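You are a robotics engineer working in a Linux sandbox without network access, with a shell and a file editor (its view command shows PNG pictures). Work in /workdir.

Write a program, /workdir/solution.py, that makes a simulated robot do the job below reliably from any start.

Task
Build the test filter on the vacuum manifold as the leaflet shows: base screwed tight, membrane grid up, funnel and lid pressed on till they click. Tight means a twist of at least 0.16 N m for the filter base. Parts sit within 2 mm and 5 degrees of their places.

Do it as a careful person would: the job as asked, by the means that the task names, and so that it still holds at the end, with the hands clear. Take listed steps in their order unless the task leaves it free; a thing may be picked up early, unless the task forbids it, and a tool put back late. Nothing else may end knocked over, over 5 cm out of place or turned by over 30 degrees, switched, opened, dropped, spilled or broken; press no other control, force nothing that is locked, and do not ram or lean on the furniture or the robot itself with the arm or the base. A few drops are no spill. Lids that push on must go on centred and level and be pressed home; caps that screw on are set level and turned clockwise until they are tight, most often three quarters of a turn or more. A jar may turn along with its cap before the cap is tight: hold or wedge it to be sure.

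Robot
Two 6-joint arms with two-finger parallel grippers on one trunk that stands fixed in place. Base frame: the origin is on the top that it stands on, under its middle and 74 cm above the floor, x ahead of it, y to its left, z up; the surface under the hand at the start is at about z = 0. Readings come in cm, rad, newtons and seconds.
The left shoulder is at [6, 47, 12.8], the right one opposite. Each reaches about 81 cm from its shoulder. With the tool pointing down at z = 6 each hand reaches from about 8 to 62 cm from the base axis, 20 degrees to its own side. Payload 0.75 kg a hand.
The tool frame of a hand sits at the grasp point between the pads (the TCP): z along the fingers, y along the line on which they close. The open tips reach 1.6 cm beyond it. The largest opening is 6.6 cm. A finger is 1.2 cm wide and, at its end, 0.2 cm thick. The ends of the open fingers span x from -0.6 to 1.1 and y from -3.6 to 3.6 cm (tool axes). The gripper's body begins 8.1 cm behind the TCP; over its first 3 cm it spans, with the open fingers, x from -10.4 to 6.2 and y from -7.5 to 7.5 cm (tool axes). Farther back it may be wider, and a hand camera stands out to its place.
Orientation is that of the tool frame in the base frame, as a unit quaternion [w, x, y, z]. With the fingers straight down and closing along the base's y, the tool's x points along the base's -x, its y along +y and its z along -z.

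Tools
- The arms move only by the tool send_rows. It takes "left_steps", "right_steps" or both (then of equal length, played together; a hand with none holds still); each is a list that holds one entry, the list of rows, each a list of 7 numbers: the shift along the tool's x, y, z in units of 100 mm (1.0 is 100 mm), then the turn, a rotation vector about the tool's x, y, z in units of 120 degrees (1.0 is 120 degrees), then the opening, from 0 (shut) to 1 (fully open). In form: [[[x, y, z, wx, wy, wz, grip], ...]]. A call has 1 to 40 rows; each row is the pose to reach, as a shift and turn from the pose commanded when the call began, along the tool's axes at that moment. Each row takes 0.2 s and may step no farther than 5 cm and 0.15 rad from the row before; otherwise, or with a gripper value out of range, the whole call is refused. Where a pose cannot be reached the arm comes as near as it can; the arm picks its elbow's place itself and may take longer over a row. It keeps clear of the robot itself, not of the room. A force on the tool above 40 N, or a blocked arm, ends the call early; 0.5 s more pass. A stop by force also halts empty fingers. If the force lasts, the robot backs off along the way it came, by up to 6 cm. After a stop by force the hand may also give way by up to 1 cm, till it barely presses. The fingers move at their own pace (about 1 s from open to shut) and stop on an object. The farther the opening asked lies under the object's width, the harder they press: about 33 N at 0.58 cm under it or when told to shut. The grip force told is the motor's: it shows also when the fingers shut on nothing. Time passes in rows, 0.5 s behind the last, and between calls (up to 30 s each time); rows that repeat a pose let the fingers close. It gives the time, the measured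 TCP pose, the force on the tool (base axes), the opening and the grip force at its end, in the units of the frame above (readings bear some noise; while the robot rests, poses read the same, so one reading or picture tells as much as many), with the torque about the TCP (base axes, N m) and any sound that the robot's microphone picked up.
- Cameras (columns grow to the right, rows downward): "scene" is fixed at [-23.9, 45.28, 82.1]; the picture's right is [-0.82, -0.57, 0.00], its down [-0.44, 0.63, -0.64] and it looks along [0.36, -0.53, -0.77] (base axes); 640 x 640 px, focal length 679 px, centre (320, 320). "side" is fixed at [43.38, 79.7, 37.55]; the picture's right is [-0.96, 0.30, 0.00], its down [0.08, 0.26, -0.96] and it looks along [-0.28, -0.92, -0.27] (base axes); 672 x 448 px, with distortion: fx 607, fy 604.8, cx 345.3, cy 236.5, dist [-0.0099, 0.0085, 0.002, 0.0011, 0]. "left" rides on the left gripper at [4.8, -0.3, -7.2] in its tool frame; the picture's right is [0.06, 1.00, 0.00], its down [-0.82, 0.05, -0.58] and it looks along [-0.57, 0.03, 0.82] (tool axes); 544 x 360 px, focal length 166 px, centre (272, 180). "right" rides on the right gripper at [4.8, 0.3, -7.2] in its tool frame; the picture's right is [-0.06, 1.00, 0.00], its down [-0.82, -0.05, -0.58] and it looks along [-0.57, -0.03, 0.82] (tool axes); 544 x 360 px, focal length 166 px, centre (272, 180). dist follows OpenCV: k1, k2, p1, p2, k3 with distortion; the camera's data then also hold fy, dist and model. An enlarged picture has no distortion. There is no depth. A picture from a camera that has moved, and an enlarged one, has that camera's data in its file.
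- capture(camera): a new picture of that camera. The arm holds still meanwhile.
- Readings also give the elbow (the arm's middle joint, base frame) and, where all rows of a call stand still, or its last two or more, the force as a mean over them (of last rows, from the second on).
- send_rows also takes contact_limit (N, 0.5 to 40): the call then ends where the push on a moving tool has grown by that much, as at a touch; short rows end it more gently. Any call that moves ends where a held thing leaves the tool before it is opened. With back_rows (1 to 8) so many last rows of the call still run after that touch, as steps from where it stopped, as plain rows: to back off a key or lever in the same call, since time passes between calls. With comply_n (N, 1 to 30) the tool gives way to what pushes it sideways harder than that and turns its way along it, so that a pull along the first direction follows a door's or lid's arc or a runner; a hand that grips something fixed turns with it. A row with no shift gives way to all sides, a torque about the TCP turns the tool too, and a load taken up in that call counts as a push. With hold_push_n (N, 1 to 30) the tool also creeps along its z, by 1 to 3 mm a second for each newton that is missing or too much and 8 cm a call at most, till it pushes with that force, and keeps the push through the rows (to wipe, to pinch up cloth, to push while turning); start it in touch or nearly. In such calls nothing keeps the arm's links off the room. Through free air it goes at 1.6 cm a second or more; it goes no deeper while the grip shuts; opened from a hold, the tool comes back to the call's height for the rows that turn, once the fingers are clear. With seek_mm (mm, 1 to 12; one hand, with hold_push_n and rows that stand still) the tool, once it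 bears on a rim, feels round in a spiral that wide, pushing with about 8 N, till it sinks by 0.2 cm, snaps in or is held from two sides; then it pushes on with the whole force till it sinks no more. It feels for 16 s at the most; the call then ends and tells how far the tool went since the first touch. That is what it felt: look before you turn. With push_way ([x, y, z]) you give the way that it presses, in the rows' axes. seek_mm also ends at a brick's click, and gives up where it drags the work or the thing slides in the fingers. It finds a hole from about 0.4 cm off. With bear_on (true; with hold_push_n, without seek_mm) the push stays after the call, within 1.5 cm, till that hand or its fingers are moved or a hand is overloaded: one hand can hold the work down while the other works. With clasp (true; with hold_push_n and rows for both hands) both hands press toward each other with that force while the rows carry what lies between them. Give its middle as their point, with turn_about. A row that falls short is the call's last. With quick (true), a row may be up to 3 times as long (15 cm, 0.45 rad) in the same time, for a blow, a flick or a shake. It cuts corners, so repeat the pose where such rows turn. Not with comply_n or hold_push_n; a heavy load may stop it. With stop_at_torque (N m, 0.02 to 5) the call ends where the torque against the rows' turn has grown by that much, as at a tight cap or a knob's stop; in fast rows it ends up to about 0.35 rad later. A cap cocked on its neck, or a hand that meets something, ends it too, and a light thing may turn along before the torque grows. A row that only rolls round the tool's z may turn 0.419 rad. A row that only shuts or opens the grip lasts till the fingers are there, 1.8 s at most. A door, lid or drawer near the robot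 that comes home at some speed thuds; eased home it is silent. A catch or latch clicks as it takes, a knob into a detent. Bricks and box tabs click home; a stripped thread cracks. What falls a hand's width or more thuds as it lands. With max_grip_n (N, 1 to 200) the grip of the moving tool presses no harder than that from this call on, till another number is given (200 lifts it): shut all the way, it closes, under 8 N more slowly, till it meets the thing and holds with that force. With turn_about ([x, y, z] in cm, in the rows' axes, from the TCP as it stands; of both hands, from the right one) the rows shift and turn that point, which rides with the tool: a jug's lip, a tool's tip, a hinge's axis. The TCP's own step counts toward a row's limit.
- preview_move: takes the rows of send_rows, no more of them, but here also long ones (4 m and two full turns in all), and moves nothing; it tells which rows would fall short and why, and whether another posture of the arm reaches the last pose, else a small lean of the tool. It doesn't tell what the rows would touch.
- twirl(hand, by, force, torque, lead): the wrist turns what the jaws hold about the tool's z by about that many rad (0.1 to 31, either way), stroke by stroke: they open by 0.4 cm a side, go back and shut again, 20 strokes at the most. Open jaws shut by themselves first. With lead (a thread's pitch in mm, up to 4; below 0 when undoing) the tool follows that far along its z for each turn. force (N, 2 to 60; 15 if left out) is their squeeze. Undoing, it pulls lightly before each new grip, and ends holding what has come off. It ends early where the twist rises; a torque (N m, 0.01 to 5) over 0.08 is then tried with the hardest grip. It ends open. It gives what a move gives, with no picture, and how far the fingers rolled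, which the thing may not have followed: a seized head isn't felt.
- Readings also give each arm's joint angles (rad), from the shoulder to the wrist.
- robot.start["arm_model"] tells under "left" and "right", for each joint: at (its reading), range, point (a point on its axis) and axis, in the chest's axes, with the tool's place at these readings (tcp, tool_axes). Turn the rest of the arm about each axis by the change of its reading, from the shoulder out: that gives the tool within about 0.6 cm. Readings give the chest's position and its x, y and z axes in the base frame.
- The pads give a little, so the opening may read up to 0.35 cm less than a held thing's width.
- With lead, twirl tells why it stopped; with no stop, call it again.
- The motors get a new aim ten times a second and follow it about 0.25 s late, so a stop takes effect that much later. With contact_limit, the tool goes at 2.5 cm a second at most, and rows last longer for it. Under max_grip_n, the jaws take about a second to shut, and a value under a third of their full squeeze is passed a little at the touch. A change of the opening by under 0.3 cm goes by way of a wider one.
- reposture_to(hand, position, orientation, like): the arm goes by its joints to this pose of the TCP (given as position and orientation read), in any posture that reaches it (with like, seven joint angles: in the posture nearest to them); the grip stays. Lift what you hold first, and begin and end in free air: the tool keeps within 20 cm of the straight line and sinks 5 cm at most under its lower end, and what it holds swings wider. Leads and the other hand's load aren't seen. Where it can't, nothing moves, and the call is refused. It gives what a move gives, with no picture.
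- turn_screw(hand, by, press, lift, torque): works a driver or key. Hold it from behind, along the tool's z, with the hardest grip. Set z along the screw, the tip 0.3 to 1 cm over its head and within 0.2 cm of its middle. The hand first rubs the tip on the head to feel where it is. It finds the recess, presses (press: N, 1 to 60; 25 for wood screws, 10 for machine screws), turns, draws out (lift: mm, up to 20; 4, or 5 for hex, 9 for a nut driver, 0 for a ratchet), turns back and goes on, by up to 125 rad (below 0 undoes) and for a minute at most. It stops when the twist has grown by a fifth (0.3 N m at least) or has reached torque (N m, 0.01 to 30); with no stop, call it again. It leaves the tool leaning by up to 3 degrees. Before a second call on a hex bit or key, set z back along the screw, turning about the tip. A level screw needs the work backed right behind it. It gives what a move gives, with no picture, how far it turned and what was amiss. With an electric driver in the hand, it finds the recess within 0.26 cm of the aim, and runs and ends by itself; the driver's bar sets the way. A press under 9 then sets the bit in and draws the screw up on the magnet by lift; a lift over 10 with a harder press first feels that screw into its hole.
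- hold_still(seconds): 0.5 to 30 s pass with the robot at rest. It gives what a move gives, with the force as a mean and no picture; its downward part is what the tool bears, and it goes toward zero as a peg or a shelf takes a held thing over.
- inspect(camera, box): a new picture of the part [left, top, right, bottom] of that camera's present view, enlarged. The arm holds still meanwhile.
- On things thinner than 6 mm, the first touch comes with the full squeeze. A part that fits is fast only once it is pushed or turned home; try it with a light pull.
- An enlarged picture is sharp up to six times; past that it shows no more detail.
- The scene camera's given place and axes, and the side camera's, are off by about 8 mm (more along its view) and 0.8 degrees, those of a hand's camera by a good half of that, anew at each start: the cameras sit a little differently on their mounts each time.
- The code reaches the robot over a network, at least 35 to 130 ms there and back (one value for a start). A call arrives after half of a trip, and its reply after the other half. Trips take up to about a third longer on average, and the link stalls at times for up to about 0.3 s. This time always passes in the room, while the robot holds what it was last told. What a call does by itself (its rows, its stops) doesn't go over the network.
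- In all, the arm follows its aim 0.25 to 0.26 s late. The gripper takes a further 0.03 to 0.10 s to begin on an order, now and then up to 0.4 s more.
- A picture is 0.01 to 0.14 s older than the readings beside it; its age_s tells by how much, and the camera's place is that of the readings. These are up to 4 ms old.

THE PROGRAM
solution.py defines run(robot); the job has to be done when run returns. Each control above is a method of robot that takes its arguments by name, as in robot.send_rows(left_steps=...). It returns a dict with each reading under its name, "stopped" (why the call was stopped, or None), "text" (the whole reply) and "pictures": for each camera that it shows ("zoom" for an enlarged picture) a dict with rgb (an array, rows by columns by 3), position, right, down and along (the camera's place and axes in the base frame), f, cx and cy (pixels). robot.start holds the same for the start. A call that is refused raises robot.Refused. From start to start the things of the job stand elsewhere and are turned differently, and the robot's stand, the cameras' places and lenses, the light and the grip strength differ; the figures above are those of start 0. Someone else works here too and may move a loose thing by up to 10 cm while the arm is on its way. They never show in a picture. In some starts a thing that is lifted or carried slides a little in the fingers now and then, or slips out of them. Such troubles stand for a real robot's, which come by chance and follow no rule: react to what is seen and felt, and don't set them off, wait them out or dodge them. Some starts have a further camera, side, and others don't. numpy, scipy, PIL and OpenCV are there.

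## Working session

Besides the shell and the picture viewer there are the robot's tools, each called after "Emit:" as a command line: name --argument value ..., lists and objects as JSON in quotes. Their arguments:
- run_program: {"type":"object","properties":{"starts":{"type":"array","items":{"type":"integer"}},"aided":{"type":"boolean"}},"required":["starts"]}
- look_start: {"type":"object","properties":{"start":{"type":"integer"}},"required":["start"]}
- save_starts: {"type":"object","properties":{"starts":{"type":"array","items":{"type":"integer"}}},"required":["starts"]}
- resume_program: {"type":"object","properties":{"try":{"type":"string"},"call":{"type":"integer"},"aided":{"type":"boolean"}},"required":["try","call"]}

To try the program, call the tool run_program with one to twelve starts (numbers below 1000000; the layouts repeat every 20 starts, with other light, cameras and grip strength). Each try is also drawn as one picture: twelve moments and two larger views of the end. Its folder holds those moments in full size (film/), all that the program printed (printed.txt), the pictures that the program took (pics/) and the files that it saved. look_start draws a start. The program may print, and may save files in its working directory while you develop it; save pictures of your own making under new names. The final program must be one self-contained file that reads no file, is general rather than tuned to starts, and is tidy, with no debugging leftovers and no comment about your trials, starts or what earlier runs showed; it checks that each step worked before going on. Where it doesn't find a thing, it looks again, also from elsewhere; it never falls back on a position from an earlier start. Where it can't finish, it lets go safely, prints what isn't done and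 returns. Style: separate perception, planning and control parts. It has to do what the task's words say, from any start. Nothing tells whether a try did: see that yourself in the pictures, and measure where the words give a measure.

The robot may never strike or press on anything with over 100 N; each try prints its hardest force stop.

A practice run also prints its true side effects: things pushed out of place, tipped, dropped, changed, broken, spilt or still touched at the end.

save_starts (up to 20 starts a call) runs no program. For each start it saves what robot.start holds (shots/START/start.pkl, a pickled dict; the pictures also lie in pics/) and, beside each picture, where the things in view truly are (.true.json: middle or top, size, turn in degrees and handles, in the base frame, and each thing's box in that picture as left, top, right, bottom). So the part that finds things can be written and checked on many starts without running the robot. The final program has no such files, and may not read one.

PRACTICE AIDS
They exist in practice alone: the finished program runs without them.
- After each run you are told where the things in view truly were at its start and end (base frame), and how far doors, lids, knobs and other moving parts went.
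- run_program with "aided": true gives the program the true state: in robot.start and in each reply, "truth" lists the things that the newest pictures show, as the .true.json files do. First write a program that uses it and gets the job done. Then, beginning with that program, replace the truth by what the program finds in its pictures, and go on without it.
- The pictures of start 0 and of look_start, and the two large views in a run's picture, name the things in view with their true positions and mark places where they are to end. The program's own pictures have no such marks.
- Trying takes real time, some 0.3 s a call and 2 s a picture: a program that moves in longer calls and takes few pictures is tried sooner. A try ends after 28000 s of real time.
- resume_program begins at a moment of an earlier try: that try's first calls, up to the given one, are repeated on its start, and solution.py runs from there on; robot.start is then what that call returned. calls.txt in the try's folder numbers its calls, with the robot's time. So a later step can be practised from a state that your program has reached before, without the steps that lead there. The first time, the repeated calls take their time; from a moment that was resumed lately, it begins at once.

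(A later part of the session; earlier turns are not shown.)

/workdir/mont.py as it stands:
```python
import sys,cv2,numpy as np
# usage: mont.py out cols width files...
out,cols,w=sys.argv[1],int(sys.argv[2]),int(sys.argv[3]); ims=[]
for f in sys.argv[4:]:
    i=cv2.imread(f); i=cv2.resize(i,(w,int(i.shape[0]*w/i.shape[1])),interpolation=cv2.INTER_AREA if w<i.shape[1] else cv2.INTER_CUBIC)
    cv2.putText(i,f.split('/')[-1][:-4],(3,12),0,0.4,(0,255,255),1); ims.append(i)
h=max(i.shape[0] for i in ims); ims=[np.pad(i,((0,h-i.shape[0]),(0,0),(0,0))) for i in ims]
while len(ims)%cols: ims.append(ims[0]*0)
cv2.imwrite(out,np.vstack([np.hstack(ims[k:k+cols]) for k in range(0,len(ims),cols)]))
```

Emit:
run_program --starts '[61,62,64,65,66,69,70,72,73,76,77,79]' --aided true

```text
start 61: the program ran to its end; ended at 42 s after 44 calls; force stops 0; side effects: none; picture: runs/025_start61/film.png
truly, at the start (base frame, cm): support disc middle [32.0, 16.6, 0.5], turned -159.0 degrees; membrane ring middle [6.0, -33.7, 0.5], turned -25.0 degrees; filter base middle [1.5, -14.9, 1.8], turned -5.0 degrees; filter funnel middle [19.5, 15.7, 3.8], turned 66.0 degrees; vented lid middle [0.1, 23.3, 1.3], turned -119.0 degrees; leaflet middle [43.5, -14.8, 13.3], turned -103.0 degrees
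truly, at the end (base frame, cm): support disc middle [32.0, 16.6, 0.5], turned -159.0 degrees; membrane ring middle [6.0, -33.7, 0.5], turned -25.0 degrees; filter base middle [1.5, -14.9, 1.8], turned -5.0 degrees; filter funnel middle [19.5, 15.7, 3.8], turned 66.0 degrees; vented lid middle [0.1, 23.3, 1.3], turned -119.0 degrees; leaflet middle [43.5, -14.8, 13.3], turned -103.0 degrees
Not done: filter base, support disc, membrane ring, filter funnel, vented lid.

start 62: the program ran to its end; ended at 38 s after 51 calls; force stops 0; side effects: none; picture: runs/025_start62/film.png
truly, at the start (base frame, cm): support disc middle [20.0, 6.1, 0.5], turned 104.0 degrees; membrane ring middle [8.5, 22.5, 0.5], turned 56.0 degrees; filter base middle [17.5, 21.3, 1.8], turned 28.0 degrees; filter funnel middle [7.7, -12.4, 3.8], turned -51.0 degrees; vented lid middle [22.4, -9.0, 1.3], turned 22.0 degrees
truly, at the end (base frame, cm): support disc middle [20.0, 6.1, 0.5], turned 104.0 degrees; membrane ring middle [8.5, 22.5, 0.5], turned 56.0 degrees; filter base middle [17.5, 21.3, 1.8], turned 28.0 degrees; filter funnel middle [7.7, -12.4, 3.8], turned -51.0 degrees; vented lid middle [22.4, -9.0, 1.3], turned 22.0 degrees
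Not done: filter base, support disc, membrane ring, filter funnel, vented lid.

start 64: the program ran to its end; ended at 39 s after 45 calls; force stops 0; side effects: none; picture: runs/025_start64/film.png
truly, at the start (base frame, cm): support disc middle [24.1, 39.6, 0.5], turned -73.0 degrees; membrane ring middle [5.7, -9.3, 0.5], turned 128.0 degrees; filter base middle [20.1, -17.1, 1.8], turned -146.0 degrees; filter funnel middle [9.1, 12.6, 3.8], turned 50.0 degrees; vented lid middle [16.2, 28.8, 1.3], turned 50.0 degrees
truly, at the end (base frame, cm): support disc middle [24.1, 39.6, 0.5], turned -73.0 degrees; membrane ring middle [5.7, -9.3, 0.5], turned 128.0 degrees; filter base middle [20.1, -17.1, 1.8], turned -146.0 degrees; filter funnel middle [9.1, 12.6, 3.8], turned 50.0 degrees; vented lid middle [16.2, 28.8, 1.3], turned 50.0 degrees
Not done: filter base, support disc, membrane ring, filter funnel, vented lid.

start 65: the program ran to its end; ended at 45 s after 46 calls; force stops 0; side effects: none; picture: runs/025_start65/film.png
truly, at the start (base frame, cm): support disc middle [1.5, 8.7, 0.5], turned -96.0 degrees; membrane ring middle [25.8, -7.9, 0.5], turned -130.0 degrees; filter base middle [15.4, -15.4, 1.8], turned 73.0 degrees; filter funnel middle [3.7, -11.6, 3.8], turned -136.0 degrees; vented lid middle [24.7, 19.9, 1.3], turned 10.0 degrees; leaflet middle [47.2, -3.9, 13.3], turned -96.0 degrees
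truly, at the end (base frame, cm): support disc middle [1.5, 8.7, 0.5], turned -96.0 degrees; membrane ring middle [25.8, -7.9, 0.5], turned -130.0 degrees; filter base middle [15.4, -15.4, 1.8], turned 73.0 degrees; filter funnel middle [3.7, -11.6, 3.8], turned -136.0 degrees; vented lid middle [24.7, 19.9, 1.3], turned 10.0 degrees
Not done: filter base, support disc, membrane ring, filter funnel, vented lid.

start 66: the program ran to its end; ended at 41 s after 46 calls; force stops 0; side effects: none; picture: runs/025_start66/film.png
truly, at the start (base frame, cm): support disc middle [7.4, 10.0, 0.5], turned -177.0 degrees; membrane ring middle [11.3, -23.1, 0.5], turned -93.0 degrees; filter base middle [10.8, -7.4, 1.8], turned 85.0 degrees; filter funnel middle [15.4, 16.0, 3.8], turned -48.0 degrees; vented lid middle [35.7, 10.1, 1.3], turned 85.0 degrees; leaflet middle [43.6, -18.9, 13.3], turned -91.0 degrees
truly, at the end (base frame, cm): support disc middle [7.4, 10.0, 0.5], turned -177.0 degrees; membrane ring middle [11.3, -23.1, 0.5], turned -93.0 degrees; filter base middle [10.8, -7.4, 1.8], turned 85.0 degrees; filter funnel middle [15.4, 16.0, 3.8], turned -48.0 degrees; vented lid middle [35.7, 10.1, 1.3], turned 85.0 degrees; leaflet middle [43.6, -18.9, 13.3], turned -91.0 degrees
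Not done: filter base, support disc, membrane ring, filter funnel, vented lid.

start 69: the program ran to its end; ended at 41 s after 50 calls; force stops 0; side effects: none; picture: runs/025_start69/film.png
truly, at the start (base frame, cm): support disc middle [9.4, -5.5, 0.5], turned -36.0 degrees; membrane ring middle [10.2, -17.2, 0.5], turned 62.0 degrees; filter base middle [2.4, -29.6, 1.8], turned -68.0 degrees; filter funnel middle [16.0, 29.9, 3.8], turned 58.0 degrees; vented lid middle [9.9, 5.3, 1.3], turned -101.0 degrees; leaflet middle [42.8, -15.9, 13.3], turned -90.0 degrees
truly, at the end (base frame, cm): support disc middle [9.4, -5.5, 0.5], turned -36.0 degrees; membrane ring middle [10.2, -17.2, 0.5], turned 62.0 degrees; filter base middle [2.4, -29.6, 1.8], turned -68.0 degrees; filter funnel middle [16.0, 29.9, 3.8], turned 58.0 degrees; vented lid middle [9.9, 5.3, 1.3], turned -101.0 degrees; leaflet middle [42.8, -15.9, 13.3], turned -90.0 degrees
Not done: filter base, support disc, membrane ring, filter funnel, vented lid.

start 70: the program ran to its end; ended at 46 s after 46 calls; force stops 0; side effects: none; picture: runs/025_start70/film.png
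truly, at the start (base frame, cm): support disc middle [33.7, 19.5, 0.5], turned -33.0 degrees; membrane ring middle [9.7, -0.1, 0.5], turned 153.0 degrees; filter base middle [3.1, -20.1, 1.8], turned 33.0 degrees; filter funnel middle [20.8, 19.4, 3.8], turned -125.0 degrees; vented lid middle [10.7, 18.4, 1.3], turned 45.0 degrees; leaflet middle [38.5, -11.5, 13.3], turned -104.0 degrees
truly, at the end (base frame, cm): support disc middle [33.7, 19.5, 0.5], turned -33.0 degrees; membrane ring middle [9.7, -0.1, 0.5], turned 153.0 degrees; filter base middle [3.1, -20.1, 1.8], turned 33.0 degrees; filter funnel middle [20.8, 19.4, 3.8], turned -125.0 degrees; vented lid middle [10.7, 18.4, 1.3], turned 45.0 degrees; leaflet middle [38.5, -11.5, 13.3], turned -104.0 degrees
Not done: filter base, support disc, membrane ring, filter funnel, vented lid.

start 72: the program ran to its end; ended at 42 s after 50 calls; force stops 0; side effects: none; picture: runs/025_start72/film.png
truly, at the start (base frame, cm): support disc middle [31.0, 9.1, 0.5], turned 149.0 degrees; membrane ring middle [25.3, 23.0, 0.5], turned -76.0 degrees; filter base middle [22.5, 13.5, 1.8], turned 134.0 degrees; filter funnel middle [16.4, -8.6, 3.8], turned 64.0 degrees; vented lid middle [14.3, -21.5, 1.3], turned -28.0 degrees
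truly, at the end (base frame, cm): support disc middle [31.0, 9.1, 0.5], turned 149.0 degrees; membrane ring middle [25.3, 23.0, 0.5], turned -76.0 degrees; filter base middle [22.5, 13.5, 1.8], turned 134.0 degrees; filter funnel middle [16.4, -8.6, 3.8], turned 64.0 degrees; vented lid middle [14.3, -21.5, 1.3], turned -28.0 degrees
Not done: filter base, support disc, membrane ring, filter funnel, vented lid.

start 73: the program ran to its end; ended at 37 s after 46 calls; force stops 0; side effects: none; picture: runs/025_start73/film.png
truly, at the start (base frame, cm): support disc middle [7.8, 7.1, 0.5], turned 143.0 degrees; membrane ring middle [28.8, 4.2, 0.5], turned -121.0 degrees; filter base middle [14.0, -9.1, 1.8], turned -40.0 degrees; filter funnel middle [26.6, 22.9, 3.8], turned -30.0 degrees; vented lid middle [19.3, 41.7, 1.3], turned -4.0 degrees
truly, at the end (base frame, cm): support disc middle [7.8, 7.1, 0.5], turned 143.0 degrees; membrane ring middle [28.8, 4.2, 0.5], turned -121.0 degrees; filter base middle [14.0, -9.1, 1.8], turned -40.0 degrees; filter funnel middle [26.6, 22.9, 3.8], turned -30.0 degrees; vented lid middle [19.3, 41.7, 1.3], turned -4.0 degrees
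Not done: filter base, support disc, membrane ring, filter funnel, vented lid.

start 76: the program ran to its end; ended at 43 s after 44 calls; force stops 0; side effects: none; picture: runs/025_start76/film.png
truly, at the start (base frame, cm): support disc middle [28.0, 10.9, 0.5], turned 34.0 degrees; membrane ring middle [18.6, -24.2, 0.5], turned 106.0 degrees; filter base middle [26.9, -33.6, 1.8], turned 145.0 degrees; filter funnel middle [7.0, -11.0, 3.8], turned -91.0 degrees; vented lid middle [11.2, 9.9, 1.3], turned 48.0 degrees; leaflet middle [43.9, -14.9, 13.3], turned -87.0 degrees
truly, at the end (base frame, cm): support disc middle [28.0, 10.9, 0.5], turned 34.0 degrees; membrane ring middle [18.6, -24.2, 0.5], turned 106.0 degrees; filter base middle [26.9, -33.6, 1.8], turned 145.0 degrees; filter funnel middle [7.0, -11.0, 3.8], turned -91.0 degrees; vented lid middle [11.2, 9.9, 1.3], turned 48.0 degrees; leaflet middle [43.9, -14.9, 13.3], turned -87.0 degrees
Not done: filter base, support disc, membrane ring, filter funnel, vented lid.

start 77: the program ran to its end; ended at 45 s after 52 calls; force stops 0; side effects: none; picture: runs/025_start77/film.png
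truly, at the start (base frame, cm): support disc middle [26.0, 5.1, 0.5], turned -139.0 degrees; membrane ring middle [24.0, 13.5, 0.5], turned -40.0 degrees; filter base middle [4.7, 12.4, 1.8], turned 89.0 degrees; filter funnel middle [20.2, -19.2, 3.8], turned -136.0 degrees; vented lid middle [20.2, -8.8, 1.3], turned 90.0 degrees
truly, at the end (base frame, cm): support disc middle [26.0, 5.1, 0.5], turned -139.0 degrees; membrane ring middle [24.0, 13.5, 0.5], turned -40.0 degrees; filter base middle [4.7, 12.4, 1.8], turned 89.0 degrees; filter funnel middle [20.2, -19.2, 3.8], turned -136.0 degrees; vented lid middle [20.2, -8.8, 1.3], turned 90.0 degrees
Not done: filter base, support disc, membrane ring, filter funnel, vented lid.

start 79: the program ran to its end; ended at 43 s after 55 calls; force stops 0; side effects: none; picture: runs/025_start79/film.png
truly, at the start (base frame, cm): support disc middle [5.0, -14.6, 0.5], turned 107.0 degrees; membrane ring middle [24.3, 10.7, 0.5], turned -101.0 degrees; filter base middle [15.3, 12.8, 1.8], turned -94.0 degrees; filter funnel middle [23.4, -4.0, 3.8], turned 62.0 degrees; vented lid middle [30.6, -34.7, 1.3], turned 159.0 degrees
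truly, at the end (base frame, cm): support disc middle [5.0, -14.6, 0.5], turned 107.0 degrees; membrane ring middle [24.3, 10.7, 0.5], turned -101.0 degrees; filter base middle [15.3, 12.8, 1.8], turned -94.0 degrees; filter funnel middle [23.4, -4.0, 3.8], turned 62.0 degrees; vented lid middle [30.6, -34.7, 1.3], turned 159.0 degrees
Not done: filter base, support disc, membrane ring, filter funnel, vented lid.
```

```bash
cd /workdir; grep -a SITE runs/025*/log.txt | cut -c1-130; python3 - <<'E'
import glob,re,collections
R=collections.defaultdict(list)
for f in sorted(glob.glob('runs/025*/log.txt')):
    for l in open(f):
        m=re.search(r'EXP (\w+) (\w+) (\d) score (\S+) sup (\S+) n (\d+) dist (\S+) f (\d+)',l)
        if m:
            e,p,k,s,su,n,d,fn=m.groups(); R[('scene' if e=='scene' else 'hand',p,float(d)<4.5)].append((float(su),int(n),float(s),float(d),f[14:16],fn,k))
for k in sorted(R):
    v=sorted(R[k]); print(k,len(v))
    print('    ',' '.join(f"{su:.2f}/{n}/{s:.2f}/d{d:.1f}({st}f{fn}k{kk})" for su,n,s,d,st,fn,kk in (v[:7] if k[2] else v[::-1][:4])))
    if k[2]: print('     median sup %.2f n %d dist %.1f maxdist %.1f'%(v[len(v)//2][0],sorted(x[1] for x in v)[len(v)//2],sorted(x[3] for x in v)[len(v)//2],max(x[3] for x in v)))
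E
```

```text
runs/025_start61/log.txt:[13] SITE [18.19 -4.64] [18.99 -4.73] shift [-0.81  1.16]
runs/025_start62/log.txt:[13] SITE [12.13  4.54] [12.62  4.54] shift [-1.07 -2.06]
runs/025_start64/log.txt:[13] SITE [18.32  5.01] [18.66  5.46] shift [ 0.32 -0.19]
runs/025_start65/log.txt:[14] SITE [17.82  5.2 ] [17.05  4.76] shift [ 0.82 -0.4 ]
runs/025_start66/log.txt:[14] SITE [18.54 -5.18] [19.21 -5.8 ] shift [0.94 0.22]
runs/025_start69/log.txt:[15] SITE [17.87 -4.19] [18.82 -3.86] shift [0.47 0.61]
runs/025_start70/log.txt:[14] SITE [18.5  -5.14] [19.11 -5.48] shift [-1.1   0.86]
runs/025_start72/log.txt:[15] SITE [12.02  5.4 ] [11.19  5.84] shift [-0.98  1.6 ]
runs/025_start73/log.txt:[15] SITE [18.16  4.9 ] [18.82  5.29] shift [2.76 1.1 ]
runs/025_start76/log.txt:[13] SITE [17.52 -4.48] [17.16 -3.66] shift [-0.08 -0.48]
runs/025_start77/log.txt:[15] SITE [11.36  4.95] [10.03  4.46] shift [-0.64 -0.85]
runs/025_start79/log.txt:[16] SITE [11.31 -3.99] [11.83 -2.94] shift [3.11 1.01]
('hand', 'base', False) 1
     0.54/96/0.15/d13.0(69f16k0)
('hand', 'base', True) 12
     0.37/23/0.07/d3.5(77f18k0) 0.82/146/0.35/d3.2(73f16k0) 0.83/142/0.41/d0.8(61f17k0) 0.85/145/0.74/d0.9(66f17k0) 0.86/109/0.48/d3.4(76f16k0) 0.87/149/0.82/d1.3(65f18k0) 0.87/149/0.84/d1.4(69f22k0)
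     median sup 0.87 n 149 dist 1.5 maxdist 3.5
('hand', 'disc', False) 37
     1.00/74/0.53/d16.1(72f19k1) 1.00/74/0.37/d8.3(77f19k0) 0.35/26/0.34/d17.3(73f18k1) 0.29/13/0.27/d10.8(79f26k0)
('hand', 'disc', True) 8
     0.81/60/0.88/d1.3(76f17k0) 0.95/70/0.54/d0.9(61f18k0) 0.96/71/0.49/d0.2(70f19k0) 0.96/71/0.87/d1.5(72f18k0) 0.97/72/0.38/d2.7(72f24k0) 1.00/74/0.81/d2.1(77f25k0) 1.00/74/0.84/d0.6(70f15k0)
     median sup 0.97 n 72 dist 1.3 maxdist 2.7
('hand', 'funnel', False) 18
     0.13/33/0.14/d16.2(79f24k1) 0.08/18/0.18/d34.0(73f21k1) 0.07/16/0.17/d37.6(70f23k1) 0.07/15/0.18/d39.7(76f15k1)
('hand', 'funnel', True) 20
     0.07/15/0.10/d2.3(76f22k1) 0.29/64/0.16/d0.7(72f22k0) 0.46/100/0.25/d2.8(66f22k0) 0.58/128/0.38/d4.1(62f27k0) 0.60/129/0.30/d1.4(62f22k0) 0.61/132/0.17/d1.3(62f23k1) 0.62/134/0.39/d0.8(61f21k0)
     median sup 0.75 n 164 dist 1.4 maxdist 4.1
('hand', 'lid', True) 17
     0.46/29/0.15/d4.0(79f25k0) 0.62/85/0.13/d3.5(69f21k0) 0.68/94/0.38/d1.3(62f24k0) 0.81/75/0.17/d0.3(72f23k0) 0.85/71/0.25/d0.7(66f16k0) 0.89/109/0.55/d3.5(62f29k0) 0.89/123/0.59/d0.5(61f16k0)
     median sup 0.91 n 94 dist 1.1 maxdist 4.0
('hand', 'ring', False) 8
     0.18/28/0.18/d11.3(79f21k0) 0.18/28/0.06/d15.2(69f26k1) 0.17/27/0.39/d18.3(64f23k0) 0.17/26/0.06/d16.3(66f21k1)
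('hand', 'ring', True) 13
     0.80/125/0.18/d1.5(79f22k1) 0.80/126/0.34/d1.9(77f21k0) 0.82/99/0.23/d1.6(79f28k0) 0.82/129/0.38/d1.2(65f21k0) 0.87/137/0.42/d2.1(77f27k0) 0.90/141/0.34/d0.6(61f20k0) 0.90/142/0.17/d2.5(73f19k0)
     median sup 0.90 n 137 dist 1.5 maxdist 3.1
('scene', 'base', True) 12
     0.77/132/0.99/d0.8(64f5k0) 0.78/137/0.44/d1.0(77f7k0) 0.82/141/0.86/d1.7(79f6k0) 0.82/142/0.38/d0.7(66f6k0) 0.84/144/1.00/d0.7(61f5k0) 0.86/147/0.85/d0.7(62f5k0) 0.87/151/0.59/d0.5(72f7k0)
     median sup 0.87 n 151 dist 0.7 maxdist 1.7
('scene', 'disc', False) 38
     1.00/74/0.47/d52.9(64f7k1) 0.27/20/0.41/d16.2(73f9k1) 0.27/20/0.37/d16.5(76f7k1) 0.27/20/0.32/d45.5(79f10k3)
('scene', 'disc', True) 10
     0.93/69/0.39/d1.6(79f7k0) 0.96/71/0.58/d0.8(66f7k0) 1.00/74/0.18/d0.5(72f11k3) 1.00/74/0.36/d0.3(77f9k1) 1.00/74/0.46/d0.6(73f8k0) 1.00/74/0.47/d0.2(61f6k0) 1.00/74/0.56/d0.5(62f6k0)
     median sup 1.00 n 74 dist 0.6 maxdist 1.6
('scene', 'funnel', False) 11
     0.10/21/0.16/d51.1(72f14k1) 0.09/20/0.11/d47.3(72f15k2) 0.08/18/0.15/d30.5(77f16k3) 0.08/17/0.15/d23.9(77f15k2)
('scene', 'funnel', True) 11
     0.60/127/0.27/d0.9(72f13k0) 0.62/133/0.77/d0.9(64f12k0) 0.63/135/0.68/d0.7(61f12k0) 0.64/138/0.52/d0.4(65f13k0) 0.64/138/0.80/d0.9(70f13k0) 0.65/139/0.49/d0.6(73f14k0) 0.67/144/0.66/d1.0(69f14k0)
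     median sup 0.65 n 139 dist 0.9 maxdist 1.7
('scene', 'lid', True) 12
     0.67/93/0.53/d0.5(65f14k0) 0.75/104/0.54/d1.1(72f16k0) 0.81/112/0.79/d0.4(64f13k0) 0.84/116/0.85/d0.8(62f16k0) 0.88/121/0.55/d0.6(73f15k0) 0.88/122/0.88/d0.4(70f14k0) 0.90/124/0.73/d1.4(79f17k0)
     median sup 0.90 n 124 dist 0.8 maxdist 1.4
('scene', 'ring', False) 9
     0.24/38/0.09/d10.2(62f11k1) 0.23/36/0.12/d18.0(73f13k1) 0.22/34/0.20/d13.1(69f13k1) 0.22/34/0.15/d11.2(79f12k1)
('scene', 'ring', True) 12
     0.53/83/0.20/d0.6(66f11k0) 0.85/133/0.73/d0.9(61f10k0) 0.89/139/0.98/d0.8(64f10k0) 0.90/141/0.72/d0.5(70f11k0) 0.92/144/0.42/d0.5(62f10k0) 0.93/146/0.17/d0.8(72f12k0) 0.96/151/0.45/d0.3(77f12k0)
     median sup 0.96 n 151 dist 0.7 maxdist 1.3
```

```bash
cd /workdir; python3 mont.py tmp/m.png 4 380 runs/025_start64/f007*.jpg runs/025_start72/f019*.jpg runs/025_start77/f019*.jpg runs/025_start69/f016*.jpg runs/025_start72/f022*.jpg runs/025_start66/f022*.jpg runs/025_start64/f012*.jpg runs/025_start66/f011*.jpg; grep -a "EXP.*\(f 7 \|f 16 \)" runs/025_start6[49]/log.txt
```

```text
runs/025_start64/log.txt:[19] EXP scene disc 1 score 0.47 sup 1.00 n 74 dist 52.9 f 7 [ 6.  -9.6]
runs/025_start64/log.txt:[31] EXP left disc 1 score 0.43 sup 0.22 n 16 dist 41.2 f 16 [22.4 -0.8]
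runs/025_start69/log.txt:[19] EXP scene base 0 score 1.00 sup 0.97 n 166 dist 1.1 f 7 [  2.4 -28.4]
runs/025_start69/log.txt:[31] EXP left base 0 score 0.15 sup 0.54 n 96 dist 13.0 f 16 [  4.  -14.8]
```

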